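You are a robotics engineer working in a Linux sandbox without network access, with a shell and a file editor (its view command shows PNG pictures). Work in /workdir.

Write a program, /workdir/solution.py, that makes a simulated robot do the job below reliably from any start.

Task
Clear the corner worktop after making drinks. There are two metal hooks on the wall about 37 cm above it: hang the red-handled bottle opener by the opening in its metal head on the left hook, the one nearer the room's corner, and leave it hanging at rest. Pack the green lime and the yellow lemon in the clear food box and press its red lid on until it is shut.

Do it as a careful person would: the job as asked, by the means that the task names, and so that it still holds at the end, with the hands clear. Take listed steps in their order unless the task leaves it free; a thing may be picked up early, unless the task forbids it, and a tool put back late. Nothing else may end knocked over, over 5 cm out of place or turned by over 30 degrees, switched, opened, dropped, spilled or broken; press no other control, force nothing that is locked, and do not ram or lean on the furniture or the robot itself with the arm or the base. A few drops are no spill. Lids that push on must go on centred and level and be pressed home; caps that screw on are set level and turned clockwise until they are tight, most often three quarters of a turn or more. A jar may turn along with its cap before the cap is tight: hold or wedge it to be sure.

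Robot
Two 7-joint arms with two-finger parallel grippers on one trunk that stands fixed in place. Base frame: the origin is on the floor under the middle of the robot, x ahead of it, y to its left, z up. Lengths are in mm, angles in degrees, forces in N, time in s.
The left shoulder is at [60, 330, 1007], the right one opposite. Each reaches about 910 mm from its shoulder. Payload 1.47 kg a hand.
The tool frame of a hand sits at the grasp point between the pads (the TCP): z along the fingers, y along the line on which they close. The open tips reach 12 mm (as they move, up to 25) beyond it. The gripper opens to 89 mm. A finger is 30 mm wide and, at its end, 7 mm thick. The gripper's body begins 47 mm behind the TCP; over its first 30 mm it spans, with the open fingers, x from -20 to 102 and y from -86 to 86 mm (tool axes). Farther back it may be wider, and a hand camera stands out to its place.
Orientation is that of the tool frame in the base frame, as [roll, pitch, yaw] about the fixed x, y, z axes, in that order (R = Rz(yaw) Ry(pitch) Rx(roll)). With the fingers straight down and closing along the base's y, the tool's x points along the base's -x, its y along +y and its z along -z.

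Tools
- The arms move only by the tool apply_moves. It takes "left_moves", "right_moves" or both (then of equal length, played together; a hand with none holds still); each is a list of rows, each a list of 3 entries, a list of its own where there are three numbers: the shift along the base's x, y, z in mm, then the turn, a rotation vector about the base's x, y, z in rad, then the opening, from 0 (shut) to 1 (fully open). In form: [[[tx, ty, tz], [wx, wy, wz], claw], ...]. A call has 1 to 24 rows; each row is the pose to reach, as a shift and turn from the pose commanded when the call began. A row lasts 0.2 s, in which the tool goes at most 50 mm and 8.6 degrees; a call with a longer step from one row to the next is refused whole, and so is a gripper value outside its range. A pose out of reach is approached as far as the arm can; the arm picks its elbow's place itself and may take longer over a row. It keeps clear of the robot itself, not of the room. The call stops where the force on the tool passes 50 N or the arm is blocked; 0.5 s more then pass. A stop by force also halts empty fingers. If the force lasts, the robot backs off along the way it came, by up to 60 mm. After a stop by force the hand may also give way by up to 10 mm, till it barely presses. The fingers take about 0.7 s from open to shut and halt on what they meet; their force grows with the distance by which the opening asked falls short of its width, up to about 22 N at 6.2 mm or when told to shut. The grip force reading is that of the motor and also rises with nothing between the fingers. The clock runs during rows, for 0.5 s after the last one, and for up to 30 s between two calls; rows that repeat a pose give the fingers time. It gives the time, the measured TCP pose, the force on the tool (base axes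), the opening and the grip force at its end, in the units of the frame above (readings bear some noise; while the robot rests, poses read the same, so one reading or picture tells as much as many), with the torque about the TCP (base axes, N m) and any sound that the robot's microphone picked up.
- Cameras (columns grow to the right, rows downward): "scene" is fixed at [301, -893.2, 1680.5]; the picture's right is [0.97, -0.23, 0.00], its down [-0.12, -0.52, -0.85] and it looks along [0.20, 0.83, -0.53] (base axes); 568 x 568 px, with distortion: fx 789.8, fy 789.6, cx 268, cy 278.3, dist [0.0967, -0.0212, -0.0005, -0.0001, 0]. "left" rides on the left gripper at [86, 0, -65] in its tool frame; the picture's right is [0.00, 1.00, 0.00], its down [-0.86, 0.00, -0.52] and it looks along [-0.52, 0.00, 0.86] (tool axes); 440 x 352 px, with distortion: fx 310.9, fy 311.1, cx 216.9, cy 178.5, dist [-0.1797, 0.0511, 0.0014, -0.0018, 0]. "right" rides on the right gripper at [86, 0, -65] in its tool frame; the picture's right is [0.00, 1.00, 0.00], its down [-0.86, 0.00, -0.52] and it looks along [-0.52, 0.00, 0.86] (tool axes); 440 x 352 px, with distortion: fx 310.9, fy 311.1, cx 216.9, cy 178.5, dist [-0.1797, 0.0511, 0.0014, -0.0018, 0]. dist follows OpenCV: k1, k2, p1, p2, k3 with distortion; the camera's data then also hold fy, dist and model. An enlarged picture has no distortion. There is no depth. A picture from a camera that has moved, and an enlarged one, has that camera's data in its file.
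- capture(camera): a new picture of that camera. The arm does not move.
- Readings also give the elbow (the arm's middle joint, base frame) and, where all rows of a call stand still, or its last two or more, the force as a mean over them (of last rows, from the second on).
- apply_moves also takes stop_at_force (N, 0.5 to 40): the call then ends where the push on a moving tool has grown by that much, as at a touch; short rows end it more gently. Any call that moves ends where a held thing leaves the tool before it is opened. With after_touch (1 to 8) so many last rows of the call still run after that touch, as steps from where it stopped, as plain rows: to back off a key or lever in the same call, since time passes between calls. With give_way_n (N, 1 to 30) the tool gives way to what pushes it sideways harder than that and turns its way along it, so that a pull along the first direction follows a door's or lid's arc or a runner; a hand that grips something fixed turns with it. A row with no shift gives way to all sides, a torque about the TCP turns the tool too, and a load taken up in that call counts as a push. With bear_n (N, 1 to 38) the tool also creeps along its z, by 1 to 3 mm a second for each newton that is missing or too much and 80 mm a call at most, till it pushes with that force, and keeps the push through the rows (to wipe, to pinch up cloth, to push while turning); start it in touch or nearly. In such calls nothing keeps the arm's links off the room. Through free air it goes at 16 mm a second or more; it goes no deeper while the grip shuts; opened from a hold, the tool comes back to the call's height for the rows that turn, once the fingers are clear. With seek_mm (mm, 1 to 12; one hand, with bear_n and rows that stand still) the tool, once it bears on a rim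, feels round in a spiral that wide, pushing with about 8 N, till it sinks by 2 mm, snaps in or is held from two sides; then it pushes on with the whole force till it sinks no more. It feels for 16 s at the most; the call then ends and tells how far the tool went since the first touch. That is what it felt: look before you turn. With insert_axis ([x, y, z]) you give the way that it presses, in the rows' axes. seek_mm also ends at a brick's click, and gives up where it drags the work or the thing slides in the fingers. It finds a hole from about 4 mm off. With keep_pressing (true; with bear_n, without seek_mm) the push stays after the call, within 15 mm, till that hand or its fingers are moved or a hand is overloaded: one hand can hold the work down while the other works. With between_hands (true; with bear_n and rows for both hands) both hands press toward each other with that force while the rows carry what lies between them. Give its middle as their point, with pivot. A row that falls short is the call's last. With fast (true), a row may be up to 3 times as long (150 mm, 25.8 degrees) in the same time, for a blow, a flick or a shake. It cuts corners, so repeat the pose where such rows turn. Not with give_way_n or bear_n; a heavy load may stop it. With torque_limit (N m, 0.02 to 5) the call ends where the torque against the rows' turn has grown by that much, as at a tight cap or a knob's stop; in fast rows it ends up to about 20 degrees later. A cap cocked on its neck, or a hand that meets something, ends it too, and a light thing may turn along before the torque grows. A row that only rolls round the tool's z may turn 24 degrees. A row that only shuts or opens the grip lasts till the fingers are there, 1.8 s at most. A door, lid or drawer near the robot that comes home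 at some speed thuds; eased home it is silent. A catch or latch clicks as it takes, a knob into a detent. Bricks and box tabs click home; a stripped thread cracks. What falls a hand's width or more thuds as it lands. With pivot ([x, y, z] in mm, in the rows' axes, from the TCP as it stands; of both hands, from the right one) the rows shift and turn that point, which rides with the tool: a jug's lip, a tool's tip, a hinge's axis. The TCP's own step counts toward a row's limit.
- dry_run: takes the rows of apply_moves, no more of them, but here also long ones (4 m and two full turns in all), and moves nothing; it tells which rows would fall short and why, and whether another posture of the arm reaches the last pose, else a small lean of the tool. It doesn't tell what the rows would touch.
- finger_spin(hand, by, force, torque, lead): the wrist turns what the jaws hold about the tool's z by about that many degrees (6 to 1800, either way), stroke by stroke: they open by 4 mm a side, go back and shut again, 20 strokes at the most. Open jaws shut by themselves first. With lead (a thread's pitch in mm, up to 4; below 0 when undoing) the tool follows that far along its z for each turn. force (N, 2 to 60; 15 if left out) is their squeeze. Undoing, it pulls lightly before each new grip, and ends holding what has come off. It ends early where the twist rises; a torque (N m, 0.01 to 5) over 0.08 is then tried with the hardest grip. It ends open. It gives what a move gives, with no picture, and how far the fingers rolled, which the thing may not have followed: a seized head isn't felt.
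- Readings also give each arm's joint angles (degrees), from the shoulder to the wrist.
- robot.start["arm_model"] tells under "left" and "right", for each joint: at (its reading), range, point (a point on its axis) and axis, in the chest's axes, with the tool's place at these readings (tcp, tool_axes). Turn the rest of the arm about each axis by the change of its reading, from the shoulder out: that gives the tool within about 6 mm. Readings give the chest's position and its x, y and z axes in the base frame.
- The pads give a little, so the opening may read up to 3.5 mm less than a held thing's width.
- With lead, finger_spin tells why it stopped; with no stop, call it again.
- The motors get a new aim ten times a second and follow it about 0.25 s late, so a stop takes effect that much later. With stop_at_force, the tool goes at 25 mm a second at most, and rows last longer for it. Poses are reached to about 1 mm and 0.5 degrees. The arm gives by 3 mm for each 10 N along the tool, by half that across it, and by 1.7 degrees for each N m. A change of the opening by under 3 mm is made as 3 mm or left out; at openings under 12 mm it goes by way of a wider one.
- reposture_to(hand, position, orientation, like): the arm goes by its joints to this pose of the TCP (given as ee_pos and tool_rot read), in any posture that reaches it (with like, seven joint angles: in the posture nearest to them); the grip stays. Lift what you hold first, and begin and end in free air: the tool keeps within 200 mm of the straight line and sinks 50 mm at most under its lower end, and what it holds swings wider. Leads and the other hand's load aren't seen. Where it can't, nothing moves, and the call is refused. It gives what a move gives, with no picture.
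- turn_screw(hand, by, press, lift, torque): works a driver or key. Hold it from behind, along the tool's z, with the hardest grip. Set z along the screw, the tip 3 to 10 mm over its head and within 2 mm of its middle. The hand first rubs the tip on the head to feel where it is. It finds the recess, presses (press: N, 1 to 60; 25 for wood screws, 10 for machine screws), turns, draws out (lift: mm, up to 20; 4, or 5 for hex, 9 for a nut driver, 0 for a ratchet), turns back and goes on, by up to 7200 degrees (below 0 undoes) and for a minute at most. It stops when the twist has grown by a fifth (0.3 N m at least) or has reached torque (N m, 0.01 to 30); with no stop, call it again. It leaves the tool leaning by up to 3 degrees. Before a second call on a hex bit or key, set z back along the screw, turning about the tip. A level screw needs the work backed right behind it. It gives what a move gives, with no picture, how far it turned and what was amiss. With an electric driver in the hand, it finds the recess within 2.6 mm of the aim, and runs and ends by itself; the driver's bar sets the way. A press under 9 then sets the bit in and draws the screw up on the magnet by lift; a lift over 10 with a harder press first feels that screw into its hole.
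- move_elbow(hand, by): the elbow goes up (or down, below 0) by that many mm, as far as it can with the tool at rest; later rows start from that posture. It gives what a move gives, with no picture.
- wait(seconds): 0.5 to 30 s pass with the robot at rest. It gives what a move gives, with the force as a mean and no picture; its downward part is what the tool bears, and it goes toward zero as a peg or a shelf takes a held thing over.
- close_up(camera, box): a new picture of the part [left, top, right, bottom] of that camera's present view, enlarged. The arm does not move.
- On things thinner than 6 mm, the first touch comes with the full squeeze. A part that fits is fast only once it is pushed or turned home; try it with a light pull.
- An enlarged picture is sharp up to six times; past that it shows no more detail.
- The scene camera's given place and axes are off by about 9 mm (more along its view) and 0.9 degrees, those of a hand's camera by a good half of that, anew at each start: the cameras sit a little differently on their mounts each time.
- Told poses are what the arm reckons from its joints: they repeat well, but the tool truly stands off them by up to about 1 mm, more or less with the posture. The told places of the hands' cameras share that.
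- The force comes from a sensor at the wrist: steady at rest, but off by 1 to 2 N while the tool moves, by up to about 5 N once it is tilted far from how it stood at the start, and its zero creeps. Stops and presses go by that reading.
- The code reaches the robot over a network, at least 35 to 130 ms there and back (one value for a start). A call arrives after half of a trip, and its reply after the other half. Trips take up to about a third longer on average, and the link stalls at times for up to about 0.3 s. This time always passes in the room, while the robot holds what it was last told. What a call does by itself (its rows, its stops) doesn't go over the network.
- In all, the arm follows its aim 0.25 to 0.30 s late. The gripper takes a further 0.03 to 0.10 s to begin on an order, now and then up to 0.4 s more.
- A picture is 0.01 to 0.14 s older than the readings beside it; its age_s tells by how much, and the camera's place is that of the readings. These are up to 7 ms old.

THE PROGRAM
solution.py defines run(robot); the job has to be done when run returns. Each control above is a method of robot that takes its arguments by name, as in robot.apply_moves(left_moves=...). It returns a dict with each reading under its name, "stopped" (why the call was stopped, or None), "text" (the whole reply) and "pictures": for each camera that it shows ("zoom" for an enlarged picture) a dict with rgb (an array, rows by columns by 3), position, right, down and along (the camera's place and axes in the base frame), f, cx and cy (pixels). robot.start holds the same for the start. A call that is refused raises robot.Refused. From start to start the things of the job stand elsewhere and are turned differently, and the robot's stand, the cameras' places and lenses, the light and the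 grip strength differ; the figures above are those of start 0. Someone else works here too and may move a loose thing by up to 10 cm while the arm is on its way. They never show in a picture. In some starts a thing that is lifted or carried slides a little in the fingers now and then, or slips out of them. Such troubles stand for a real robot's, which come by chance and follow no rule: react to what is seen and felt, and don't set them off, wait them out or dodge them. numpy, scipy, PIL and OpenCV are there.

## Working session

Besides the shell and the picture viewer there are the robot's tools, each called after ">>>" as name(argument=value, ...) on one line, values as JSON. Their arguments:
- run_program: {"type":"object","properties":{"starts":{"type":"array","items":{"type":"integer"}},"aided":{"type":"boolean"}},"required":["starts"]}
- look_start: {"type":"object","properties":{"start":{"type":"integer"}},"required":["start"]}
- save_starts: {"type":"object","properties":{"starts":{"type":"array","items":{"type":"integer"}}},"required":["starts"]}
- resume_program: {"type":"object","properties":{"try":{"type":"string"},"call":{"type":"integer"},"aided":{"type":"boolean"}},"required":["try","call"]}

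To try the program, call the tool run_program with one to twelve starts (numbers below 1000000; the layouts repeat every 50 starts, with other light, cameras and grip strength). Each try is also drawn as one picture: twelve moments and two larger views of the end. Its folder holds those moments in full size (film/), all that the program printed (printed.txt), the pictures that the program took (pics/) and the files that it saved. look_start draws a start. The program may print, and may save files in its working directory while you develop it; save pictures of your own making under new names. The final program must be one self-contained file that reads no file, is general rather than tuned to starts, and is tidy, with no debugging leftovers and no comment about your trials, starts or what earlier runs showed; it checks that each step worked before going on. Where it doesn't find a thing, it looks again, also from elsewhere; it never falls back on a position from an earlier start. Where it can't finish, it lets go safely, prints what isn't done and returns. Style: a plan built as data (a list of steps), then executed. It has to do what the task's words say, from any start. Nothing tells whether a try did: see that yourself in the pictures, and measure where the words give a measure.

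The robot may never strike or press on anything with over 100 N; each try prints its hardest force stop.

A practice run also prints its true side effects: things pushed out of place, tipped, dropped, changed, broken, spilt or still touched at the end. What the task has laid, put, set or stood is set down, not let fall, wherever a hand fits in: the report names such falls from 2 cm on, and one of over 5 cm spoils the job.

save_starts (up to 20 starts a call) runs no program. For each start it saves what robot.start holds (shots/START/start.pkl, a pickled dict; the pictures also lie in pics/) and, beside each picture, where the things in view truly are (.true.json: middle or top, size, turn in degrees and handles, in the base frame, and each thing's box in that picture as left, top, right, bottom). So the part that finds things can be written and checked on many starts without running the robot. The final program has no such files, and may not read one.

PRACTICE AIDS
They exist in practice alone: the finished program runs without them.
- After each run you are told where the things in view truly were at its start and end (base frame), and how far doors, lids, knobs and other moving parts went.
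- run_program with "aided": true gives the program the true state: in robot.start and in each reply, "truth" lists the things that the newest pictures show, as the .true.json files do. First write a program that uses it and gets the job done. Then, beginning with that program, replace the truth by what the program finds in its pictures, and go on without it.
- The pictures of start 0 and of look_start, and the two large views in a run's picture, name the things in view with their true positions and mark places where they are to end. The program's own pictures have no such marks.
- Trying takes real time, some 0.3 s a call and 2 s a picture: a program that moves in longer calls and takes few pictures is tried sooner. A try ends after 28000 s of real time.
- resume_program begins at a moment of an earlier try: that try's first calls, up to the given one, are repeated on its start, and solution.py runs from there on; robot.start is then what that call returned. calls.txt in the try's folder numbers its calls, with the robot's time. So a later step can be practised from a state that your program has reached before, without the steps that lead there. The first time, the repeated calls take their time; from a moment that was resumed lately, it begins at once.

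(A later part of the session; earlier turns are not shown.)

```bash
cd /workdir; cat src/00_head.py src/20_room.py src/30_plan.py src/40_drive.py
```

```text
"""Hang the bottle opener on the left hook, pack the lime and the lemon, and shut the food box.

Lengths are in mm. Angles are in radians unless a name or a comment says degrees.
"""
from collections import Counter
from collections.abc import Callable
from dataclasses import dataclass, field
from functools import cache, partial
from itertools import product

import cv2
import numpy as np
from scipy import ndimage
from scipy.spatial.transform import Rotation

X, Y, Z = np.eye(3)
SIDES = ("left", "right")


class Setback(Exception):
    """A step did not work out and has to be begun again."""


# ---------------------------------------------------------------- geometry

def unit(v):
    v = np.asarray(v, float)
    return v / np.linalg.norm(v, axis=-1, keepdims=True)


def ramp(value, low, high):
    return np.clip((value - low) / (high - low), 0, 1)


def turn(vector):
    return Rotation.from_rotvec(vector).as_matrix()


def turn_vector(matrix):
    return Rotation.from_matrix(matrix).as_rotvec()


def about(axis, angles):
    """Rotation matrices about the y (1) or z (2) axis, one for each angle."""
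    i, j = (axis + 1) % 3, (axis + 2) % 3
    m = np.zeros(np.shape(angles) + (3, 3))
    m[..., axis, axis] = 1
    m[..., i, i] = m[..., j, j] = np.cos(angles)
    m[..., j, i] = np.sin(angles)
    m[..., i, j] = -m[..., j, i]
    return m


def heading(angle):
    return np.array([np.cos(angle), np.sin(angle), 0.0])


def wrap(angle, period=2 * np.pi):
    return (angle + period / 2) % period - period / 2


def axes(z, x):
    """A rotation matrix with this z axis and an x axis as near to x as can be."""
    z = unit(z)
    x = unit(x - z * np.dot(x, z))
    return np.column_stack([x, np.cross(z, x), z])


@dataclass
class Pose:
    p: np.ndarray
    R: np.ndarray = field(default_factory=lambda: np.eye(3))

    def __matmul__(self, other):
        return Pose(self.p + self.R @ other.p, self.R @ other.R)

    def inverse(self):
        return Pose(-self.R.T @ self.p, self.R.T)

    def outer(self, points):
        return np.asarray(points, float) @ self.R.T + self.p

    def inner(self, points):
        return (np.asarray(points, float) - self.p) @ self.R

    def shifted(self, shift):
        return Pose(self.p + shift, self.R)

    def backed(self, distance):
        return self.shifted(-distance * self.R[:, 2])

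    def toward(self, other, part):
        return Pose(self.p + part * (other.p - self.p), turn(part * turn_vector(other.R @ self.R.T)) @ self.R)

    def gap(self, other):
        """How far another pose is away, and by how much it is turned."""
        return np.linalg.norm(other.p - self.p), np.linalg.norm(turn_vector(other.R @ self.R.T))

    def steps(self, other, length, angle):
        """Poses along the straight way to another, at most that far apart."""
        count = int(np.max(np.divide(self.gap(other), (length, angle)))) + 1
        return [self.toward(other, k / count) for k in range(1, count + 1)]

    @property
    def yaw(self):
        return np.arctan2(self.R[1, 0], self.R[0, 0])


def level(p, yaw):
    return Pose(np.asarray(p, float), about(2, yaw))


def chain(a, b, radius, count):
    """A row of balls (x, y, z, radius) from a to b."""
    return np.column_stack([np.linspace(a, b, count), np.full(count, float(radius))])


def moved(pose, balls):
    return np.column_stack([pose.outer(balls[:, :3]), balls[:, 3]])


def ball_distance(balls, points):
    return (np.linalg.norm(points[..., None, :] - balls[:, :3], axis=-1) - balls[:, 3]).min(axis=-1)


def box_distance(points, low, high):
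    d = np.maximum(np.asarray(low) - points, points - np.asarray(high))
    return np.linalg.norm(np.maximum(d, 0), axis=-1) + np.minimum(d.max(axis=-1), 0)


# ---------------------------------------------------------------- the kitchen

# The room's frame has its origin on the worktop in the corner, x into the back wall, y into the side wall.
WORKTOP_HEIGHT = 800.0
WORKTOP_DEPTH = 538.0
UPSTAND_HEIGHT = 40.0
BACK_WALL = -5.0
FAR = 3000.0
FURNITURE = [
    ((-WORKTOP_DEPTH, -FAR, -FAR), (FAR, FAR, 0)),          # worktop
    ((BACK_WALL, -FAR, -FAR), (FAR, FAR, FAR)),             # back wall
    ((-560, 0, -FAR), (FAR, FAR, FAR)),                     # side wall
    ((-16, -FAR, 0), (FAR, FAR, UPSTAND_HEIGHT)),           # upstands
    ((-WORKTOP_DEPTH, -16, 0), (FAR, FAR, UPSTAND_HEIGHT)),
    ((-645, -22, -FAR), (-545, FAR, FAR)),                  # door frame
    ((-FAR, 70, -FAR), (-600, FAR, FAR)),                   # sliding door
    ((-500, -20, 385), (-365, FAR, 490)),                   # light switch
    ((-14, -625, 70), (FAR, -440, 165)),                    # sockets
    ((-375, -FAR, 748), (FAR, FAR, FAR)),                   # wall cupboards
    ((-440, -FAR, 0), (FAR, -770, 70)),                     # hob
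    ((-41, -700, 368), (FAR, -100, 420)),                   # the strip of wall with the hooks
]
CLUTTER_HEIGHT = 70.0
CLUTTER = ((-WORKTOP_DEPTH - 30, -FAR, 0), (FAR, FAR, CLUTTER_HEIGHT))  # where loose things may stand unseen
HOOD_SIDE = -672.0
HOOD_FACE = (np.array([-60.0, 0, 250]), unit([-0.86, 0, -0.51]))
ROBOT_STAND = [((-250, -480, 0), (215, 480, 745)), ((-260, -130, 0), (40, 130, 2000)), ((-160, -130, 1520), (0, 130, 2000))]


def furniture_distance(points):
    """Distance from points in the room's frame to the nearest fixed thing."""
    hood = np.maximum.reduce([points[..., 1] - HOOD_SIDE, (points - HOOD_FACE[0]) @ HOOD_FACE[1],
                              HOOD_FACE[0][2] - points[..., 2], -375 - points[..., 0]])
    return np.minimum.reduce([hood] + [box_distance(points, *box) for box in FURNITURE])


# ---------------------------------------------------------------- motion planning

LINK_MARGIN = 8.0
GOOD_POSTURE = 0.5      # the cost of a posture so good that no better one is looked for


class Space:
    """The free space of one arm, with a given opening and load, while the other arm rests.

    Ways are planned with full care; less of it uses up the margins that the plan has left.
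    """

    def __init__(self, arm, opening, load, care=1.0):
        self.kin, self.shunned, self.room, self.care = arm.kin, arm.shunned, arm.cell.room, care
        self.other_arm = arm.other.balls(arm.other.rest)
        self.tall = [(thing, pose) for thing, pose in arm.cell.poses.items()
                     if pose.outer(thing.parts[0].cloud)[:, 2].max() > WORKTOP_HEIGHT + CLUTTER_HEIGHT + 5]
        self.tool = np.vstack([hand_balls(opening), load])
        self.loaded = len(load) > 0
        links = arm.kin.ball_link
        self.margin = np.concatenate([np.where(links > 0, LINK_MARGIN * (2 * care - 1), -50), np.zeros(len(self.tool))])
        rank = np.concatenate([links, np.full(len(self.tool), 7)])
        bulky = np.concatenate([arm.kin.balls, self.tool])[:, 3] > 8
        self.pairs = np.nonzero((rank[:, None] - rank[None] >= 3) & bulky[:, None])
        self.moving = (rank >= 2) & bulky

    def obstacle_distance(self, points):
        local = self.room.inner(points)
        return np.minimum.reduce([furniture_distance(local), box_distance(local, *CLUTTER)]
                                 + [thing.distance(pose.inner(points)) for thing, pose in self.tall])

    def tool_clearance(self, poses):
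        points = np.array([pose.outer(self.tool[:, :3]) for pose in poses])
        return (self.obstacle_distance(points) - self.tool[:, 3]).min()

    def clearances(self, q):
        """For postures (n, 7): the room left round the links, and round the tool."""
        centres, radii = self.kin.body(q, self.tool)
        d = self.obstacle_distance(centres) - radii - self.margin
        c, r = centres[:, self.moving], radii[self.moving]
        stand = np.minimum.reduce([box_distance(c, *box) for box in ROBOT_STAND]) - r
        o = self.other_arm[:, :3]
        square = (c ** 2).sum(axis=2)[..., None] + (o ** 2).sum(axis=1) - 2 * c @ o.T
        other = (np.sqrt(np.maximum(square, 0)) - self.other_arm[:, 3]).min(axis=2) - r - 20
        i, j = self.pairs
        own = np.linalg.norm(centres[:, i] - centres[:, j], axis=2) - radii[i] - radii[j]
        n = len(self.kin.balls)
        body = np.minimum.reduce([d[:, :n].min(axis=1), stand.min(axis=1), other.min(axis=1), own.min(axis=1) - 8])
        if self.loaded:
            d[:, -1] = np.minimum(d[:, -1], self.room.inner(centres[:, -1])[:, 0] + WORKTOP_DEPTH - 30)
        for posture in self.shunned:
            body = np.minimum(body, 300 * (np.linalg.norm(q - posture, axis=1) - 0.2))
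        return body, d[:, n:].min(axis=1)

    def clearance(self, q):
        return np.minimum(*self.clearances(q))

    def follow(self, q, poses, near):
        """Carry postures straight through the poses: where they end, and what each way costs."""
        room, agility = self.clearances(q)[0], self.kin.agility(q)
        for a, b in zip(poses, poses[1:]):
            for pose in a.steps(b, 30, 0.15):
                q, reached = self.kin.track(q, pose)
                usable = reached & (self.kin.slack(q) > np.radians(5) * self.care)
                room = np.minimum(room, np.where(usable, self.clearances(q)[0], -FAR))
                agility = np.minimum(agility, self.kin.agility(q))
                if room.max() < 0:
                    return q, np.full(len(q), np.inf)
        usable = (room > 0) & (agility > 0.035 * self.care)
        return q, np.where(usable, self.posture_cost(q, room, agility, near), np.inf)

    def straight_cost(self, q, poses):
        """What it costs to go from a posture through the poses in straight lines."""
        start = self.kin.pose(q)
        ends = min(self.tool_clearance([start]), self.tool_clearance(poses[:1]))
        if self.tool_clearance(start.steps(poses[0], 20, 0.1)) < min(ends - 3, 10):
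            return np.inf
        return self.follow(q[None], [start] + poses, q)[1][0]

    def best_posture(self, poses, near):
        """The best posture at the first pose from which the others follow in straight lines: (cost, posture)."""
        q = self.kin.postures(poses[-1])
        if not len(q) or self.tool_clearance(poses[:1]) < 3:
            return np.inf, None
        room = self.clearances(q)[0]
        cost = np.where(room > 0, self.posture_cost(q, room, self.kin.agility(q), near), np.inf)
        q, cost = self.follow(q[np.argsort(cost)[:16]], poses[::-1], near)
        return cost.min(), q[cost.argmin()]

    def best_way(self, ways, near, limit=np.inf):
        """Of ways given as (cost, poses), the one that suits the arm best: (cost, poses, first posture)."""
        best = (limit, None, None)
        for cost, poses in sorted(ways, key=lambda way: way[0]):
            if cost + GOOD_POSTURE >= best[0]:
                break
            more, q = self.best_posture(poses, near)
            if cost + more < best[0]:
                best = (cost + more, poses, q)
        return best

    def posture_cost(self, q, room, agility, near):
        return (3 * np.maximum(1 - room / 45, 0) ** 2 + 3 * np.maximum(1 - agility / 0.2, 0) ** 2
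                + np.maximum(1 - self.kin.slack(q) / 0.45, 0) ** 2
                + 0.08 * np.abs(q - near) @ [1, 1, 1, 1, 1, 1, 0.5] + 0.5 * self.kin.swivel(q) ** 2
                + np.maximum(np.abs(q[:, [0, 2, 4, 5]]) - [1.6, 1.4, 1.5, 2.1], 0).sum(axis=1))

    def route(self, start, goal, rng):
        """A list of postures from start to goal with free straight joint moves between them, or None."""
        ends = np.array([start, goal])
        end_room = self.clearance(ends)
        for margin, tries in ((30, 150), (15, 400), (5, 800)):
            def free(a, b):
                q = np.linspace(a, b, int(np.abs(b - a).max() / 0.035) + 2)
                away = np.linalg.norm(q[:, None] - ends, axis=2)
                need = np.minimum(margin, (end_room - 1.5 + 25 * away).min(axis=1))
                return all((self.clearance(q[part]) >= need[part]).all() for part in (np.s_[::-5], np.s_[:]))

            path = [start, goal] if free(start, goal) else self.grow_trees(start, goal, free, tries, rng)
            if path:
                return self.straighten(path, free, rng)
        return None

    def grow_trees(self, start, goal, free, tries, rng):
        trees = [[[start]], [[goal]]]

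        def reach(tree, target, limit):
            branch = min(tree, key=lambda nodes: np.linalg.norm(nodes[-1] - target))
            gap = target - branch[-1]
            node = branch[-1] + gap * min(1, limit / max(np.linalg.norm(gap), 1e-9))
            if free(branch[-1], node):
                tree.append(branch + [node])
                return tree[-1]

        for k in range(tries):
            sample = start + rng.random() * (goal - start) + rng.normal(size=7) * rng.uniform(0.1, 0.9)
            grown = reach(trees[k % 2], np.clip(sample, self.kin.low + 0.1, self.kin.high - 0.1), 0.6)
            joined = grown and reach(trees[1 - k % 2], grown[-1], np.inf)
            if joined:
                path = grown + joined[-2::-1]
                return path[::-1] if k % 2 else path
            if grown:
                reach(trees[1 - k % 2], grown[-1], 0.6)
        return None

    @staticmethod
    def straighten(path, free, rng):
        for _ in range(30 if len(path) > 2 else 0):
            i, j = np.sort(rng.choice(len(path) - 1, 2, replace=False))
            a, b = (path[k] + rng.random() * (path[k + 1] - path[k]) for k in (i, j))
            if free(a, b):
                path = path[:i + 1] + [a, b] + path[j + 1:]
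        lean = [path[0]]
        while len(path) > 1:
            j = next(j for j in range(len(path) - 1, 0, -1) if j == 1 or free(path[0], path[j]))
            path = path[j:]
            lean.append(path[0])
        return lean



# ---------------------------------------------------------------- moving the arms

HOP = np.radians([14, 14, 14, 14, 14, 14, 22])
NO_LOAD = np.zeros((0, 4))
DETOUR = 1.5            # what a way by the joints costs more than a straight one


class Arm:
    """One arm with its hand: readings, planned joint moves and straight tool moves."""

    def __init__(self, cell, side):
        self.cell, self.side = cell, side
        self.kin = Kinematics(cell.robot.start, side)
        self.mount = CAMERA_MOUNT
        self.rest = self.q
        self.shunned = []           # postures that the arm would not take
        self.aim = self.width       # the opening last asked for
        self.held = None            # the thing in the hand,
        self.in_hand = None         # and its pose in the tool frame

    def read(self, name):
        return np.array(self.cell.readings[f"{self.side}_{name}"], float)

    @property
    def pose(self):
        return Pose(self.read("ee_pos"), Rotation.from_euler("xyz", self.read("tool_rot"), degrees=True).as_matrix())

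    @property
    def q(self):
        return np.radians(self.read("joint angles"))

    @property
    def width(self):
        return float(self.read("width"))

    @property
    def resting(self):
        return np.abs(self.q - self.rest).max() < 0.2

    @property
    def other(self):
        return self.cell.arms[SIDES[self.side == "left"]]

    def balls(self, q):
        centres, radii = self.kin.body(q[None], hand_balls(self.width))
        return np.column_stack([centres[0], radii])

    def space(self, care=1.0):
        return Space(self, self.width, moved(self.in_hand, self.held.balls) if self.held else NO_LOAD, care)

    def can_follow(self, poses):
        """Whether the arm, as it stands now, gets through the poses in straight lines."""
        return self.space(0.5).follow(self.q[None], [self.pose] + poses, self.q)[1][0] < np.inf

    def call(self, name, **arguments):
        """Call the robot and see that the load is still there. Gives the reason if the call was stopped."""
        stopped = self.cell.call(name, **arguments)["stopped"]
        if self.held and (self.width < self.held.width / 2 or "left the tool" in (stopped or "")):
            thing, self.held = self.held, None
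            self.cell.lose(thing, self.pose @ self.in_hand)
            raise Setback(f"the {thing.name} slipped out of the hand")
        return stopped

    def rows(self, poses, **options):
        claw, here = float(np.clip(self.aim / FULL_OPENING, 0, 1)), self.pose
        moves = [[(pose.p - here.p).round(2).tolist(), turn_vector(pose.R @ here.R.T).round(5).tolist(), claw]
                 for pose in poses]
        return self.call("apply_moves", **{f"{self.side}_moves": moves}, **options)

    def grip(self, opening):
        self.aim = opening
        self.rows([self.pose] * 3)

    def glide(self, goal, step=20.0, force=None):
        """Go straight to the goal, by that many mm a row. With a force, a touch ends it; tells if one did."""
        options = {"stop_at_force": force} if force else {}
        while True:
            before, poses = self.pose, self.pose.steps(goal, step, 0.08)
            stopped = self.rows(poses[:24], **options)
            if stopped and "as was asked" not in stopped:
                raise Setback(f"the {self.side} hand was stopped: {stopped}")
            if stopped or len(poses) <= 24 and np.all(np.less(self.pose.gap(goal), (5, 0.1))):
                return bool(stopped)
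            if np.all(np.less(self.pose.gap(before), (3, 0.05))):
                raise Setback(f"the {self.side} hand does not reach that far")

    def feel(self, goal, force, step=3.0):
        """Go slowly toward the goal till a touch lasts. Tells how many mm were left to go."""
        for _ in range(5):
            before = self.pose
            if not self.glide(goal, step, force) or before.gap(self.pose)[0] < 1:
                break
        return self.pose.gap(goal)[0]

    def retreat(self, poses):
        """Back out through the poses, with or without the load."""
        try:
            for pose in poses:
                self.glide(pose, 10)
        except Setback:
            self.glide(poses[-1], 10)
            raise

    def hop(self, q):
        """Move the joints to a posture nearby. Tells whether the arm took that posture."""
        goal = self.kin.pose(q)
        yaw = goal.yaw
        rest = about(2, -yaw) @ goal.R
        angles = np.degrees([np.arctan2(-rest[1, 2], rest[1, 1]), np.arctan2(-rest[2, 0], rest[0, 0]), yaw])
        try:
            stopped = self.call("reposture_to", hand=self.side, position=goal.p.tolist(),
                                orientation=angles.tolist(), like=np.degrees(q).tolist())
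        except self.cell.robot.Refused:
            return False
        if stopped:
            raise Setback(f"the {self.side} arm was stopped on its way: {stopped}")
        return np.linalg.norm(self.balls(self.q)[9:, :3] - self.balls(q)[9:, :3], axis=1).max() < 35

    def travel(self, goal):
        """Go to a posture by a planned way through free air. Tells whether the arm got there."""
        for _ in range(4):
            path = self.space().route(self.q, goal, self.cell.rng)
            if path is None:
                return False
            stops = []
            for a, b in zip(path, path[1:]):
                stops += list(np.linspace(a, b, int((np.abs(b - a) / HOP).max()) + 2)[1:])
            missed = next((q for q in stops if not self.hop(q)), None)
            if missed is None:
                return True
            if np.linalg.norm(missed - self.q) > 0.25:
                self.shunned.append(missed)
            if np.linalg.norm(missed - goal) < 0.25:
                return False
        return False

    def withdraw(self):
        if not self.resting and not self.travel(self.rest):
            raise Setback(f"the {self.side} arm finds no way back to its rest")

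    def move(self, ways):
        """Go to the start of the best of some ways, given as (cost, poses), straight if that is free.

        Gives that way's poses, which the arm can then follow in straight lines.
        """
        self.other.withdraw()
        for _ in range(4):
            space = self.space()
            cheap = sorted(ways, key=lambda way: way[0])[:8]
            cost, poses = min(((cost + space.straight_cost(self.q, poses), poses) for cost, poses in cheap),
                              key=lambda way: way[0], default=(np.inf, None))
            _, round_about, posture = space.best_way(ways, self.q, cost - DETOUR)
            if round_about:
                if self.travel(posture):
                    if self.can_follow(round_about):
                        return round_about
                    self.shunned.append(posture)
            elif cost < np.inf:
                for pose in self.pose.steps(poses[0], 150, 0.7):
                    if space.straight_cost(self.q, poses) == np.inf:
                        break
                    self.glide(pose)
                else:
                    return poses
        raise Setback(f"the {self.side} arm finds no free way")
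```

```bash
cd /workdir; cat src/60_find.py; cat tmp/wrap.py; cat tmp/d; cat tmp/res.py
```

```text
# ---------------------------------------------------------------- finding things

MAP_STEP = 3.0
WORKTOP_AREA = ((-WORKTOP_DEPTH - 40, -900), (0, 0))
HOOK_AREA = ((60, 330), (660, 520))
# How far a guessed pose may be off, along and about the thing's own axes.
LOOSE = (15, 15, 8, 0.2, 0.2, 0.3)
ON_WALL = (20, 20, 8, 0, 0, 0)


def measure_mount(picture):
    """Where the camera sits on the hand, told by the outline of the fingers before a light wall."""
    def tip_edges(change, reach):
        picture.arm.mount = nudged(CAMERA_MOUNT, change)
        found = Edges(picture, finger_parts(picture.opening), picture.tool, reach, hidden_too=True)
        found.keep(found.points[:, 2] > tip_reach(picture.opening) - 22)
        return found

    def camera(change):
        return picture.tool @ nudged(CAMERA_MOUNT, change)

    def contrast(change):
        uv = picture.pixels(picture.tool.outer(edges.points), camera(change))
        inside, outside = picture.colours(np.array([uv - 4 * edges.normals, uv + 4 * edges.normals])) @ GREY
        return np.mean((outside - inside) / (outside + inside + 10))

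    def misses(change):
        return edges.misses(picture.tool, camera(change))

    edges = tip_edges(np.zeros(6), 2)
    best = max(np.mgrid[-16:17:2, -16:17:2, -28:29:4, :1, :1, :1].reshape(6, -1).T.astype(float), key=contrast)
    for reach in (6, 4, 2, 2):
        edges = tip_edges(best, reach)
        best = settle(misses, edges.weights, best, MOUNT_SPREAD, 0.6 * reach)
    return Fit(nudged(CAMERA_MOUNT, best), support(misses(best), edges.weights, 1.5), 1)


def plane_view(picture, plane, area, step):
    """The picture drawn onto a part of a plane: the points in the plane's frame, their colours, which are seen."""
    (x0, y0), (x1, y1) = area
    grid = np.mgrid[x0:x1:step, y0:y1:step, :1].transpose(1, 2, 3, 0)[:, :, 0]
    uv = picture.pixels(plane.outer(grid))
    return grid, picture.colours(uv), picture.shows(uv)


def fit_room(pictures, guess, reach):
    """Fit the dark worktop's outline: the tops of the upstands and the front edge."""
    back, side = np.linspace(-750, 0, 26), np.linspace(-WORKTOP_DEPTH, BACK_WALL, 20)
    cloud = ([(BACK_WALL, y, UPSTAND_HEIGHT) for y in back] + [(x, 0, UPSTAND_HEIGHT) for x in side]
             + [(-WORKTOP_DEPTH, y, 0) for y in back])
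    return fit(pictures, [Part(np.array(cloud), DARK)], guess, (30, 30, 0, 0, 0, 0.05), reach, 2.0)


def find_room(pictures):
    """Find the corner as two straight edges, square to each other, from the dark worktop to the light walls."""
    places, slopes = [], []
    for picture in pictures:
        plane = Pose((WORKTOP_HEIGHT + UPSTAND_HEIGHT) * Z)
        grid, colours, seen = plane_view(picture, plane, ((0, -900), (1400, 900)), 5.0)
        slope = np.stack(np.gradient(cv2.GaussianBlur(-darkness(colours), (0, 0), 1.0)), axis=-1)
        steep = ndimage.binary_erosion(seen, iterations=4) & (np.linalg.norm(slope, axis=-1) > 0.15)
        places.append(grid[steep][:, :2])
        slopes.append(slope[steep])
    places, slopes = np.vstack(places), np.vstack(slopes)

    def wall(angle, nearest, farthest):
        normal = heading(angle)[:2]
        weights = (slopes @ normal) * (unit(slopes) @ normal > 0.95)
        votes, bins = np.histogram(places @ normal, np.arange(nearest, farthest, 5.0), weights=weights)
        votes = ndimage.gaussian_filter1d(votes, 1.5)
        return votes.max(), bins[votes.argmax()] + 2.5

    found = []
    for yaw in np.radians(np.arange(-75, 76)):
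        (back, x), (side, y) = wall(yaw, WORKTOP_DEPTH + 100, 1300), wall(yaw + np.pi / 2, 100, 1100)
        found.append((back * side, yaw, about(2, yaw) @ [x - BACK_WALL, y, WORKTOP_HEIGHT]))
    _, yaw, corner = max(found, key=lambda entry: entry[0])
    return fit_room(pictures, level(corner, yaw), 25)


@cache
def stencil(thing, yaw):
    """A filter that answers with the contrast between a band inside the thing's outline and one outside it."""
    size = int((thing.half[0] + 30) / MAP_STEP)
    corners = (thing.parts[0].cloud @ about(2, yaw).T)[:, 1::-1] / MAP_STEP + size
    inside = cv2.fillConvexPoly(np.zeros((2 * size + 1,) * 2), cv2.convexHull(np.int32(16 * corners)), 1, shift=4) > 0
    inner = inside & ~ndimage.binary_erosion(inside, iterations=4)
    outer = ndimage.binary_dilation(inside, iterations=4) & ~inside
    return np.float32(inner / inner.sum() - outer / outer.sum())


def patches(picture, thing, plane, area, yaws, count):
    """Poses on a plane where the picture shows patches of the thing's size and colour, the best first."""
    plane = plane @ Pose(thing.rim_height * Z)
    grid, colours, seen = plane_view(picture, plane, area, MAP_STEP)
    if seen.sum() < 100:
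        return []
    tint = thing.parts[0].look.tint(colours)
    tint = np.float32(np.clip(tint - np.percentile(tint[seen], 35), 0, 1) * seen)
    scores = np.array([cv2.filter2D(tint, -1, stencil(thing, yaw), borderType=cv2.BORDER_CONSTANT) for yaw in yaws])
    found = []
    while len(found) < count and scores.max() > 0.15:
        k, i, j = np.unravel_index(scores.argmax(), scores.shape)
        found.append(plane @ level(grid[i, j] - thing.rim_height * Z, yaws[k]))
        alike = np.abs(wrap(yaws - yaws[k], np.pi)) < 0.6
        scores[alike[:, None, None] & (np.linalg.norm(grid - grid[i, j], axis=-1) < thing.half[1])] = 0
    return found


def either_way(thing, pose):
    """The pose, and if the thing's ends differ, the one in which its main part lies the other way round."""
    middle = Pose(thing.parts[0].cloud[:, 0].mean() * X)
    return [pose @ middle @ level(np.zeros(3), yaw) @ middle.inverse() for yaw in (0, np.pi)[:1 + thing.two_ended]]


def best_fit(pictures, thing, guesses, spread, reach):
    fits = [fit(pictures, thing.parts, guess, spread, reach, thing.roughness) for guess in guesses]
    return max(fits, key=lambda found: found.merit, default=Fit(Pose(np.zeros(3))))


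def flat_fit(pictures, thing, guesses, reach):
    """The best fit of a thing that lies flat. The opener may be rolled on its round handle, which is not noted."""
    guesses = [thing.lying(pose) for guess in guesses for pose in either_way(thing, guess)]
    found = best_fit(pictures, thing, guesses, (20, 20, 0.7, 0.3 * (thing is OPENER), 0, 0.4), reach)
    return Fit(thing.lying(found.pose), found.support, found.seen)


def search(picture, thing, room):
    """The best fit of a thing that lies flat anywhere on the worktop."""
    guesses = patches(picture, thing, room @ Pose(thing.half[2] * Z), WORKTOP_AREA, np.arange(18) * np.pi / 18, 3)
    return flat_fit([picture], thing, guesses, 15)


def tint_at(picture, thing, points):
    """How much of the thing's colour the picture shows at some points; a little where it does not show them."""
    uv = picture.pixels(points)
    return np.where(picture.shows(uv), thing.parts[0].look.tint(picture.colours(uv)), 0.3)


def coloured_places(pictures, thing, room):
    """Points over the worktop at which all the pictures show the thing's colour."""
    (x0, y0), (x1, y1) = WORKTOP_AREA
    points = room.outer(np.mgrid[x0:x1:6, y0:y1:6, 10:95:10].reshape(3, -1, 9).transpose(1, 2, 0))
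    return points[np.min([tint_at(picture, thing, points) for picture in pictures], axis=0) > 0.7]


def search_aloft(pictures, thing, room, rng):
    """The best fit of a thing that may lean or lie on another: random poses are bred till they cover its colour."""
    places = coloured_places(pictures, thing, room)
    if not len(places):
        return Fit(room)
    cloud = thing.parts[0].cloud
    middle, rays = cloud[:, 0].mean() * X, np.array([heading(angle) for angle in np.arange(16) * np.pi / 8])
    ends = (cloud - middle)[((cloud - middle) @ (rays / np.ptp(cloud, axis=0)).T).argmax(axis=0)] * [1, 1, 0]
    probes = middle + np.vstack([ends - 5 * rays, 0.4 * ends[::2], ends + 7 * rays])
    signs = np.repeat([1 / 24, -1 / 16], [24, 16])

    def poses(genes):
        lean = genes[:, 4:] * [thing is LID, 1]
        R = about(2, genes[:, 3]) @ turn(np.column_stack([lean, np.zeros(len(lean))]))
        return genes[:, :3] - R @ middle, R

    spread = np.array([12, 12, 8, 0.25, 0.25, 0.25])
    genes = np.column_stack([rng.choice(places, 12000), rng.uniform(0, np.pi, 12000), rng.normal(0, 0.45, (12000, 2))])
    families = np.arange(12000) % 6
    for shrink in (1, 0.7, 0.5, 0.3, 0.2):
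        p, R = poses(genes)
        points = p[:, None] + probes @ R.transpose(0, 2, 1)
        score = sum(tint_at(picture, thing, points) @ signs for picture in pictures)
        score -= 0.02 * np.maximum(WORKTOP_HEIGHT - points[:, :16, 2].min(axis=1), 0)
        best = np.array([np.argsort(np.where(families == k, -score, np.inf))[:12] for k in range(6)])
        p, R, parents = p[best[:, 0]], R[best[:, 0]], np.repeat(best.ravel(), 40)
        genes, families = genes[parents] + shrink * spread * rng.normal(size=(len(parents), 6)), families[parents]
    return best_fit(pictures, thing, [pose for guess in map(Pose, p, R) for pose in either_way(thing, guess)], LOOSE, 10)


def find_hooks(picture, room):
    """The hooks' plates from the corner outward, with their z axes out of the wall and their y axes up."""
    wall = room @ Pose(BACK_WALL * X, np.column_stack([-Y, Z, -X]))
    fits = [fit([picture], PLATE.parts, guess, ON_WALL, 12, PLATE.roughness)
            for guess in patches(picture, PLATE, wall, HOOK_AREA, np.zeros(1), 4)]
    return sorted((f.pose for f in fits if f.merit > 0.5), key=lambda pose: wall.inner(pose.p)[0])


# ================================================================ development wrapper
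import pickle as _pk, time as _tm, traceback as _tb
np.set_printoptions(precision=1,suppress=True,linewidth=170)
_LOG=[]; _TRUE={}; _T0=_tm.time(); _STATES=[]; _TRACE=[]; _N=[0]
import re as _re, builtins as _bi
_F=open('dev.txt','w')
def _w(*a): _F.write(_re.sub(r'(?<=\S) +',' ',' '.join(map(str,a))).replace('[ ','[')+'\n'); _F.flush()
def print(*a,**k): _bi.print(*a); _w(*a)
def _p(c,*a): _w('%6.1f'%c.readings['t'],*a)
_call=Cell.call
def _call2(s,name,**kw):
    _N[0]+=1; was={x:a.q for x,a in s.arms.items()}
    try: rep=_call(s,name,**kw)
    except s.robot.Refused as e: _p(s,'   REFUSED',name,str(e)[:150]); raise
    for x,a in s.arms.items():
        if x+'_moves' in kw or kw.get('hand')==x:
            _TRACE.append((_N[0],name,x,was[x],a.q,kw.get('like'),rep.get('stopped'),s.readings['t'],a.width,'stop_at_force' in kw))
            if s.room:
                cen,r=a.kin.body(a.q[None],hand_balls(a.width)); n=len(a.kin.balls); d=(furniture_distance(s.room.inner(cen[0]))-r)[4:n]
                if d.min()<5 or 'blocked' in (rep.get('stopped') or ''): _p(s,'   near %.0f'%d.min(),x,'ball',d.argmin()+4,np.degrees(a.q).round())
    if name=='capture':
        _TRUE.clear(); _TRUE.update({t['name']:t for t in rep.get('truth') or []})
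        a=s.arms[kw['camera']]
        _LOG.append(dict(data=rep['pictures'][a.side],side=a.side,readings={k:v for k,v in s.readings.items() if k not in('pictures','truth','arm_model')},truth=dict(_TRUE),
            mount=(a.mount.p,a.mount.R),room=s.room and (s.room.p,s.room.R),poses={t.name:(p.p,p.R) for t,p in s.poses.items()},held=a.held and (a.held.name,a.in_hand.p,a.in_hand.R)))
    elif rep.get('heard') or (rep.get('stopped') and 'as much as was asked' not in rep['stopped']): _p(s,'   !',name,rep.get('stopped'),rep.get('heard'))
    if 'bear_n' in kw:
        a=s.arms['left' if 'left_moves' in kw else 'right']; _p(s,'   bear',kw['bear_n'],a.pose.p,a.read('force'))
    return rep
Cell.call=_call2
def _err(th,pose):
    t=_TRUE.get(th.name)
    if not t or 'centre' not in t: return ''
    return 'err %s %.0f°'%(pose.p-t['centre'],np.degrees(wrap(pose.yaw-np.radians(t['yaw']),2*np.pi if th is OPENER else np.pi)))
_fit=fit; _last=[]
def fit(*a,**k):
    f=_fit(*a,**k); _last.append(f); del _last[:-3]; return f
_bf=best_fit
def best_fit(*a,**k):
    f=_bf(*a,**k); _last.append(f); return f
_spot=Cell.spot
def _spot2(s,pic,th,*a):
    old=s.poses.get(th); ok=_spot(s,pic,th,*a); f=_last[-1]
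    quiet=a and a[0]>.72 and (not ok or (old and f.pose.gap(old)[0]<4))
    if not quiet and (ok or not a or a[0]<.6): _p(s,'    #%d'%(len(_LOG)-1),th.name,'seen' if ok else 'NOT SEEN','%.2f/%.2f'%(f.support,f.seen),f.pose.p,'moved %.0f'%f.pose.gap(old)[0] if old else '',_err(th,f.pose))
    return ok
Cell.spot=_spot2
_insp=Cell.inspect
def _insp2(s,th,place):
    _insp(s,th,place); f=_last[-1]; q=s.poses.get(th)
    _p(s,'    #%d'%(len(_LOG)-1),'inspect',th.name,'%.2f'%f.merit,q and (q.p,'tilt %.0f'%np.degrees(np.arccos(min(q.R[2,2],1))),_err(th,q)))
Cell.inspect=_insp2
_look=Cell.look
def _look2(s,arm,*a,**k):
    try: return _look(s,arm,*a,**k)
    finally:
        if arm.held: _p(s,'    #%d'%(len(_LOG)-1),'in hand %.2f'%max(f.support for f in _last[-3:]),arm.in_hand.p,np.degrees(turn_vector(arm.in_hand.R)),'w',arm.width,_err(arm.held,arm.pose@arm.in_hand))
Cell.look=_look2
_cg=choose_grasp
def choose_grasp(c,th,on):
    t=_tm.time(); g=_cg(c,th,on); _p(c,'  grasp',th.name,g and (g.arm.side,(c.poses[th]@g.hold.tool).R[:,2].round(2).tolist(),'k%.0f'%np.degrees(g.hold.twist.yaw),'o%.0f'%g.opening),'%.1fs'%(_tm.time()-t)); return g
_feel=Arm.feel
def _feel2(s,goal,force,*a):
    r=_feel(s,goal,force,*a)
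    if r>1.6: _p(s.cell,'   feel left %.1f'%r,s.pose.p-goal.p,s.pose.p,s.read('force'))
    return r
Arm.feel=_feel2
_travel=Arm.travel
def _travel2(s,goal):
    t=s.cell.readings['t']; n=len(s.shunned); r=_travel(s,goal)
    if not r or len(s.shunned)>n or s.held: _p(s.cell,'   travel',s.side,r,'shunned',len(s.shunned)-n,'%.0fs'%(s.cell.readings['t']-t),np.degrees(goal).round())
    return r
Arm.travel=_travel2
_lg=let_go
def let_go(c,arm,spare):
    th=arm.held; w=arm.width; r=_lg(c,arm,spare)
    _p(c,'   let go',th.name,r,'w %.1f->%.1f'%(w,arm.width),c.poses[th].p,'in box',c.poses[BOX].inner(c.poses[th].p) if BOX in c.poses and th is not OPENER else '',arm.read('force')); return r
_dr=drag
def drag(c,th,pull):
    _p(c,'  DRAG',th.name,pull); return _dr(c,th,pull)
_sd=set_down
def set_down(c,arm):
    _p(c,'  SET DOWN',arm.held.name); return _sd(c,arm)
_mm=measure_mount
def measure_mount(p):
    f=_mm(p); _w('   mount %.2f'%f.support,f.pose.p-CAMERA_MOUNT.p); return f
def _state(c):
    P=lambda p: p and (p.p,p.R)
    return dict(room=P(c.room),hook=P(c.hook),poses={t.name:P(p) for t,p in c.poses.items()},missing={t.name:P(p) for t,p in c.missing.items()},
        arms={s:dict(mount=P(a.mount),rest=a.rest,aim=a.aim) for s,a in c.arms.items()},t=c.readings['t'],n=_N[0],home=P(c.box_home),shut=c.shut)
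_co=carry_out
def carry_out(c,step):
    _STATES.append((step.name,_state(c)))
    _p(c,'STEP',step.name,'(real %.0fs, call %d)'%(_tm.time()-_T0,_N[0])); r=_co(c,step)
    if 'corner' in step.name or 'ready' in step.name: _p(c,'   room',c.room.p,'%.2f'%np.degrees(c.room.yaw))
    if 'hook' in step.name and r: _p(c,'   hook',c.hook.p,c.room.inner(c.hook.p))
    return r
_tried=tried
def tried(action,*a):
    def f(*a):
        try: return action(*a)
        except Exception as e:
            if not isinstance(e,Setback) and type(e).__name__!='Refused': print('BUG',' | '.join('%s:%d'%(x.name,x.lineno) for x in _tb.extract_tb(e.__traceback__)[-5:]),repr(e)[:200])
            raise
    return _tried(f,*a)
_cf=Arm.can_follow
def _cf2(s,poses):
    r=_cf(s,poses)
    if not r: _p(s.cell,'   cannot follow',s.side,np.degrees(s.q).round())
    return r
Arm.can_follow=_cf2
_run=run
def run(robot):
    try: _run(robot)
    except Exception: print(_tb.format_exc())
    finally:
        _pk.dump(({k:v for k,v in robot.start.items()},_LOG),open('log.pkl','wb')); _pk.dump(_TRACE,open('trace.pkl','wb')); _pk.dump(_STATES,open('states.pkl','wb')); print('END real %.0fs'%(_tm.time()-_T0))
#!/bin/bash
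# d RUN [from-pattern]: compact dev log
f=/workdir/runs/$1/dev.txt
awk -v p="${2:-STEP hang}" '$0~p{on=1} on' $f | grep -v "^ *\[\|bear 20\|bear 30" | cut -c1-${W:-150}
"""res.py RUN STEP-PATTERN [experiment.py]: build a solution.py that goes on from that step of an earlier try."""
import pickle,sys,base64,subprocess
run,pat=sys.argv[1:3]
st,_=pickle.load(open(f'/workdir/runs/{run}/log.pkl','rb')); S=pickle.load(open(f'/workdir/runs/{run}/states.pkl','rb'))
name,state=next(s for s in S if pat in s[0])
blob=base64.b64encode(pickle.dumps(dict(name=name,state=state,start={k:st[k] for k in ('arm_model','chest position')}))).decode()
open('/workdir/tmp/res_gen.py','w').write('''
import base64 as _b64
_R=_pk.loads(_b64.b64decode(%r))
def _restore(robot):
    global Picture
    robot.start.update(_R['start']); P=Picture; Picture=lambda *a: None
    robot.start.setdefault('pictures',{}); [robot.start['pictures'].setdefault(s,None) for s in SIDES]
    c=Cell(robot); Picture=P; c.overviews=[]; s=_R['state']; BY={t.name:t for t in THINGS}; Q=lambda p: p and Pose(*p)
    c.room,c.hook=Q(s['room']),Q(s['hook']); c.box_home=Q(s.get('home')); c.shut=s.get('shut',False); _N[0]=s['n']
    c.poses={BY[n]:Q(p) for n,p in s['poses'].items()}; c.missing={BY[n]:Q(p) for n,p in s['missing'].items()}
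    for x,a in c.arms.items():
        d=s['arms'][x]; a.rest,a.aim=d['rest'],d['aim']
        if not np.allclose(d['mount'][0],CAMERA_MOUNT.p): a.mount=Q(d['mount'])
    return c
def _go(cell):
    k=[s.name for s in PLAN].index(_R['name']); done={None}|{s.name for s in PLAN[:k]}
    for step in PLAN[k:_UPTO]:
        if step.needs in done and carry_out(cell,step): done.add(step.name)
        else: print('Not done:',step.name)
_UPTO=None
def _run(robot): _go(_restore(robot))
'''%blob)
subprocess.run(['/workdir/tmp/build.sh','tmp/wrap.py','tmp/res_gen.py']+sys.argv[3:])
print(name,'call',state['n'])
```

View /workdir/tmp/m1.png

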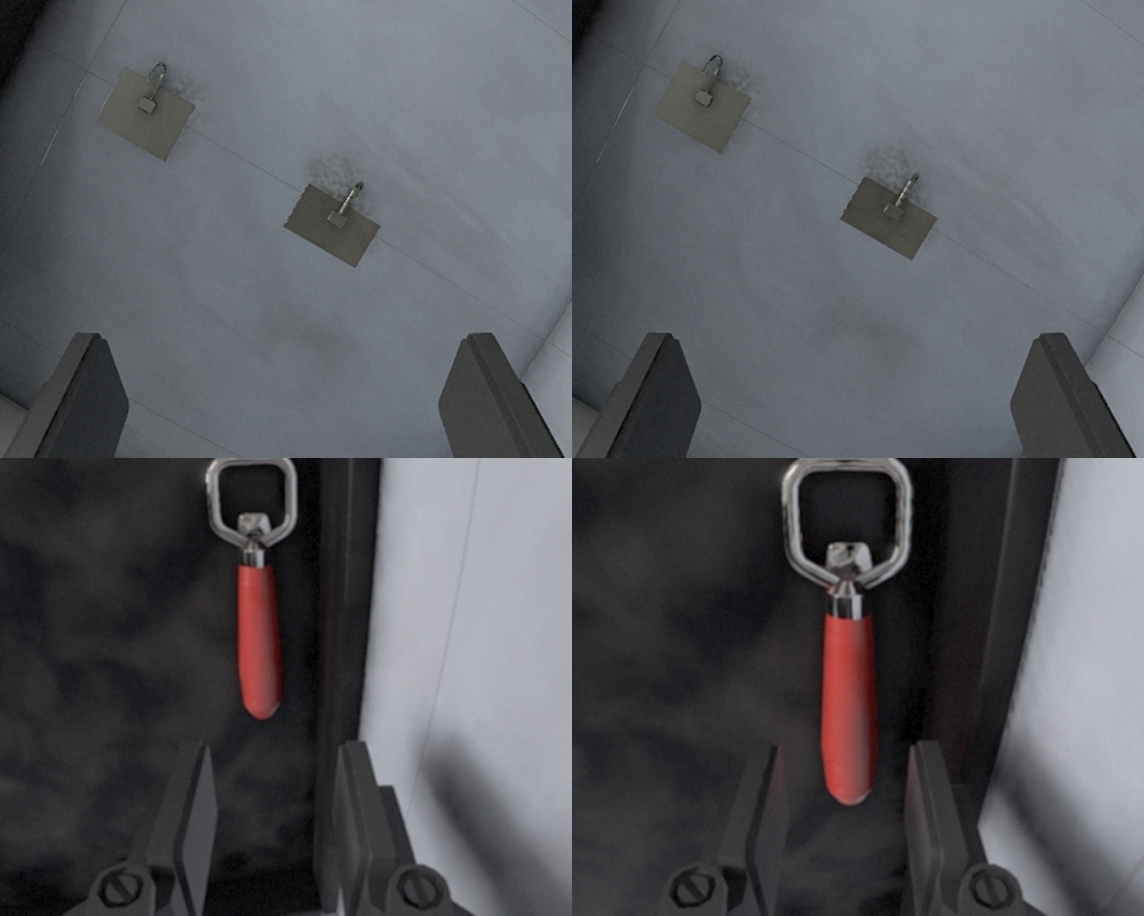

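```bash
cd /workdir; cat src/50_vision.py; grep -n "PLATE" -A6 src/55_shapes.py | head -40; cat tmp/lg.py
```

```text
# ---------------------------------------------------------------- pictures and outline fitting

FAINT_EDGE = 8.0
MOUNT_SPREAD = np.array([4, 4, 7, 0.006, 0.006, 0.006])


class Picture:
    """A picture of a hand's camera, with the pose and the opening of the hand that took it."""

    def __init__(self, data, arm):
        self.arm, self.tool, self.opening = arm, arm.pose, arm.read("width")
        self.rgb = cv2.GaussianBlur(np.float32(data["rgb"]), (0, 0), 0.7)
        self.focal = np.array([data["f"], data.get("fy", data["f"])])
        self.middle = np.array([data["cx"], data["cy"]])
        self.dist = np.array(data.get("dist", np.zeros(5)), float)
        self.hidden = np.zeros(self.rgb.shape[:2], np.uint8)
        self.hide(finger_parts(self.opening) + knuckle_parts(self.opening), self.tool)

    @property
    def camera(self):
        return self.tool @ self.arm.mount

    def hide(self, parts, pose, margin=4):
        """Mark the place of something that stands in front."""
        for part in parts:
            uv = np.int32(np.clip(self.pixels(self.outline(pose.outer(part.cloud))[0]), -FAR, FAR))
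            if len(uv) > 2:
                cv2.fillPoly(self.hidden, [uv], 1)
                cv2.polylines(self.hidden, [uv], True, 1, 2 * margin + 1)

    def pixels(self, points, camera=None):
        local = (camera or self.camera).inner(points)
        flat = local[..., :2] / np.maximum(local[..., 2:], 1e-3)
        r2 = np.minimum((flat ** 2).sum(axis=-1, keepdims=True), 2)
        k1, k2, p1, p2, k3 = self.dist
        skew = 2 * np.clip(flat, -2, 2) @ [[p2], [p1]]
        return self.middle + self.focal * (flat * (1 + r2 * (k1 + r2 * (k2 + r2 * k3)) + skew) + r2 * [p2, p1])

    def scale(self, point):
        """Pixels for each mm at a point."""
        return self.focal[0] / max(np.linalg.norm(point - self.camera.p), 60)

    def shows(self, uv, border=2, hidden_too=False):
        high = np.array(self.hidden.shape[::-1]) - 1
        inside = ((uv >= border) & (uv <= high - border)).all(axis=-1)
        u, v = np.moveaxis(np.clip(uv, 0, high).astype(int), -1, 0)
        return inside & (hidden_too | (self.hidden[v, u] == 0))

    def colours(self, uv):
        uv = np.float32(np.clip(uv, -FAR, FAR))
        return cv2.remap(self.rgb, uv, None, cv2.INTER_LINEAR, borderMode=cv2.BORDER_REPLICATE)

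    def outline(self, cloud, spacing=4.0):
        """Points along the outline of a convex cloud, and the outline's direction at each."""
        local = self.camera.inner(cloud)
        ahead = local[:, 2] > 20 + 0.3 * np.linalg.norm(local[:, :2], axis=1)
        if ahead.sum() < 3:
            return np.zeros((2, 0, 3))
        cloud, depth = cloud[ahead], local[ahead, 2]
        flat = self.focal * local[ahead, :2] / depth[:, None]
        a = cv2.convexHull(np.float32(flat), returnPoints=False).ravel()
        b = np.roll(a, -1)
        way = np.append(0, np.cumsum(np.linalg.norm(flat[b] - flat[a], axis=1)))
        count = min(int(way[-1] / spacing) + 8, 600)
        place = np.interp(np.arange(count) * way[-1] / count, way, np.arange(len(way)))
        k = place.astype(int)
        near, far = (1 - place + k) / depth[a[k]], (place - k) / depth[b[k]]
        side = cloud[b[k]] - cloud[a[k]]
        return cloud[a[k]] + side * (far / (near + far))[:, None], unit(side)

    def edges(self, points, directions, part, reach, hidden_too):
        """Look across an outline for the place where the part's colour ends.

        Gives the points that are in view, their outward normals, the edges found and how far each is trusted.
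        """
        uv = self.pixels(points)
        seen = self.shows(uv, 3, hidden_too)
        points, uv = points[seen], uv[seen]
        if not len(uv):
            return points, uv, uv, np.zeros(0)
        normals = unit(self.pixels(points + 0.1 * directions[seen]) - uv)[:, ::-1] * [1, -1]
        steps = np.arange(-np.ceil(reach) - 3, np.ceil(reach) + 3.1, 0.5)
        probes = uv[:, None] + steps[:, None] * normals[:, None]
        colours = self.colours(probes)
        profile, tint = colours @ part.look.mix, part.look.tint(colours)
        if part.look.mirrors:
            profile, tint = np.abs(profile - profile[:, -1:]), np.abs(tint - tint[:, -1:])
        fall = (profile[:, 3:-7] + profile[:, 4:-6] - profile[:, 6:-4] - profile[:, 7:-3]) / 2
        steps = steps[6:-6]
        trust = (fall[:, 1:-1] >= fall[:, :-2]) & (fall[:, 1:-1] > fall[:, 2:]) & self.shows(probes[:, 6:-6], 1, hidden_too)
        trust = trust * ramp(np.maximum(tint[:, :-12], tint[:, 3:-9]) - tint[:, 12:], 0.05, 0.25)
        k = (trust * np.sqrt(np.maximum(fall[:, 1:-1], 0)) / (1 + (steps / reach) ** 2)).argmax(axis=1)
        rows = np.arange(len(k))
        before, strength, after = fall[rows, k], fall[rows, k + 1], fall[rows, k + 2]
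        shift = steps[k] + 0.25 * np.clip((after - before) / np.maximum(2 * strength - before - after, 1e-6), -1, 1)
        usual = max(np.percentile(strength, 70), FAINT_EDGE)
        return points, normals, uv + shift[:, None] * normals, trust[rows, k] * ramp(strength / usual, 0.15, 0.45)


@dataclass
class Look:
    """A colour: a linear mix of red, green and blue to place its edges, and a tint that is high only inside it."""
    mix: np.ndarray
    tint: Callable
    mirrors: bool = False   # whether it may as well look darker as lighter than its background


@dataclass
class Part:
    """A convex piece of a thing."""
    cloud: np.ndarray
    look: Look


class Edges:
    """The edges that a picture shows along the outline of a shape at a given pose."""

    def __init__(self, picture, parts, pose, reach, hidden_too=False):
        self.picture, found, self.length = picture, [], 0
        outlines = [picture.outline(pose.outer(part.cloud)) for part in parts]
        contours = [np.float32(picture.pixels(points)) for points, _ in outlines]
        for part, (points, directions), own in zip(parts, outlines, contours):
            free = np.ones(len(points), bool)
            for contour in contours:
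                if contour is not own and len(contour):
                    free &= np.array([cv2.pointPolygonTest(contour, uv, True) < -0.5 for uv in own.tolist()], bool)
            self.length += free.sum()
            found.append(picture.edges(points[free], directions[free], part, reach, hidden_too))
        points, self.normals, self.edges, self.weights = (np.concatenate(column) for column in zip(*found))
        self.points = pose.inner(points)

    def keep(self, which):
        self.points, self.normals, self.edges, self.weights = (
            column[which] for column in (self.points, self.normals, self.edges, self.weights))

    def misses(self, pose, camera=None):
        return ((self.picture.pixels(pose.outer(self.points), camera) - self.edges) * self.normals).sum(axis=1)


def nudged(pose, change):
    """The pose after a shift and a turn vector, both in its own axes."""
    return pose @ Pose(change[:3], turn(change[3:]))


def settle(misses, weights, change, spread, scale):
    """Improve the change of some parameters, each with its expected spread, till the misses are least."""
    steps = np.diag(np.asarray(spread, float))[np.nonzero(spread)]
    for _ in range(2):
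        r = misses(change)
        J = np.column_stack([(misses(change + 1e-3 * step) - r) / 1e-3 for step in steps])
        so_far, move = steps @ change / (steps ** 2).sum(axis=1), np.zeros(len(steps))
        for _ in range(4):
            JW = J.T * weights / (1 + ((r + J @ move) / scale) ** 2) ** 2
            move = -np.linalg.solve(JW @ J + np.eye(len(steps)), JW @ r + so_far)
        change = change + move @ steps
    return change


def support(misses, weights, tolerance):
    return float(np.mean(weights / (1 + (misses / tolerance) ** 4)))


@dataclass
class Fit:
    pose: Pose
    support: float = 0.0    # the share of the outline in view that lies on an edge
    seen: float = 0.0       # the share of the outline that is in view

    @property
    def merit(self):
        return self.support * min(self.seen / 0.6, 1) ** 0.5


def fit(pictures, parts, guess, spread, reach=12.0, roughness=0.5):
    """Move a shape from a guessed pose, off by up to reach mm, till its outline lies on the edges shown."""
    change = np.zeros(6)
    scales = np.array([picture.scale(guess.p) for picture in pictures])
    for within in np.geomspace(reach, 1.5 * roughness, 5):
        reaches = np.clip(within * scales, 2, 50)
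        edges = [Edges(picture, parts, nudged(guess, change), r) for picture, r in zip(pictures, reaches)]
        weights, counts = np.concatenate([e.weights for e in edges]), [len(e.weights) for e in edges]
        if weights.sum() < 5:
            return Fit(guess)

        def misses(c):
            pose = nudged(guess, c)
            return np.concatenate([e.misses(pose) for e in edges])

        tolerance = np.repeat(1 + roughness * scales, counts)
        change = settle(misses, weights / tolerance ** 2, change, spread, 0.7 * np.repeat(reaches, counts))
    return Fit(nudged(guess, change), support(misses(change), weights, tolerance),
               max(len(e.weights) / max(e.length, 1) for e in edges))
139:PLATE = Thing("hook", [Part(slab((0, 43.45, 25.8, 0.1), (0.6, 43.45, 25.8, 0.1)), DARK)], (43, 26, 0), 0.4)
140-THINGS = (BOX, LID, OPENER, LIME, LEMON)
141-FRUIT = (LIME, LEMON)
import pickle,time,glob,sys,types
exec(''.join(open(f).read() for f in sorted(glob.glob('/workdir/src/*.py'))))
sys.path.insert(0,'/workdir/tmp'); import geo; from mont import mont
np.set_printoptions(precision=1,suppress=True,linewidth=170)
_s=open('/workdir/tmp/vz.py').read(); exec(_s[_s.index('def trueroom'):_s.index('MOUNTS=')]); exec(_s[_s.index('def rect('):])
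BY={t.name:t for t in THINGS}
def load(run):
    st,L=pickle.load(open(glob.glob(f'/workdir/runs/{run}/log.pkl')[0],'rb')); P=[]
    final={e['side']:Pose(*e['mount']) for e in L}
    for e in L:
        a=FakeArm(e['side']); a.mount=final[e['side']]; p=a.pic(e['data'],e['readings']); p.truth=e['truth']; p.t=e['readings']['t']
        p.room=e['room'] and Pose(*e['room']); p.poses={BY[n]:Pose(*v) for n,v in e['poses'].items()}; p.held=e['held'] and (BY[e['held'][0]],Pose(*e['held'][1:])); P.append(p)
    return st,P
def tp(p,th):
    t=p.truth.get(th.name); return t and level(t['centre'],np.radians(t['yaw']))
def show(run,ids,cols=3,sc=1,g=0.7,overlay=True):
    st,P=load(run); ims=[]
    for i in ids:
        p=P[i]; items=[(t.parts,q) for t,q in p.poses.items()]+([(p.held[0].parts,p.tool@p.held[1])] if p.held else [])
        im=draw(p,items if overlay else [],sc,g); cv2.putText(im,'#%d %s t=%.0f'%(i,p.arm.side,p.t),(3,12),0,0.45,(0,255,255)); ims.append(im)
    mont(ims,cols,'/workdir/tmp/m1.png',1)
if __name__=='__main__': show(sys.argv[1],eval('['+sys.argv[2]+']'),*(eval(a) for a in sys.argv[3:]))
```

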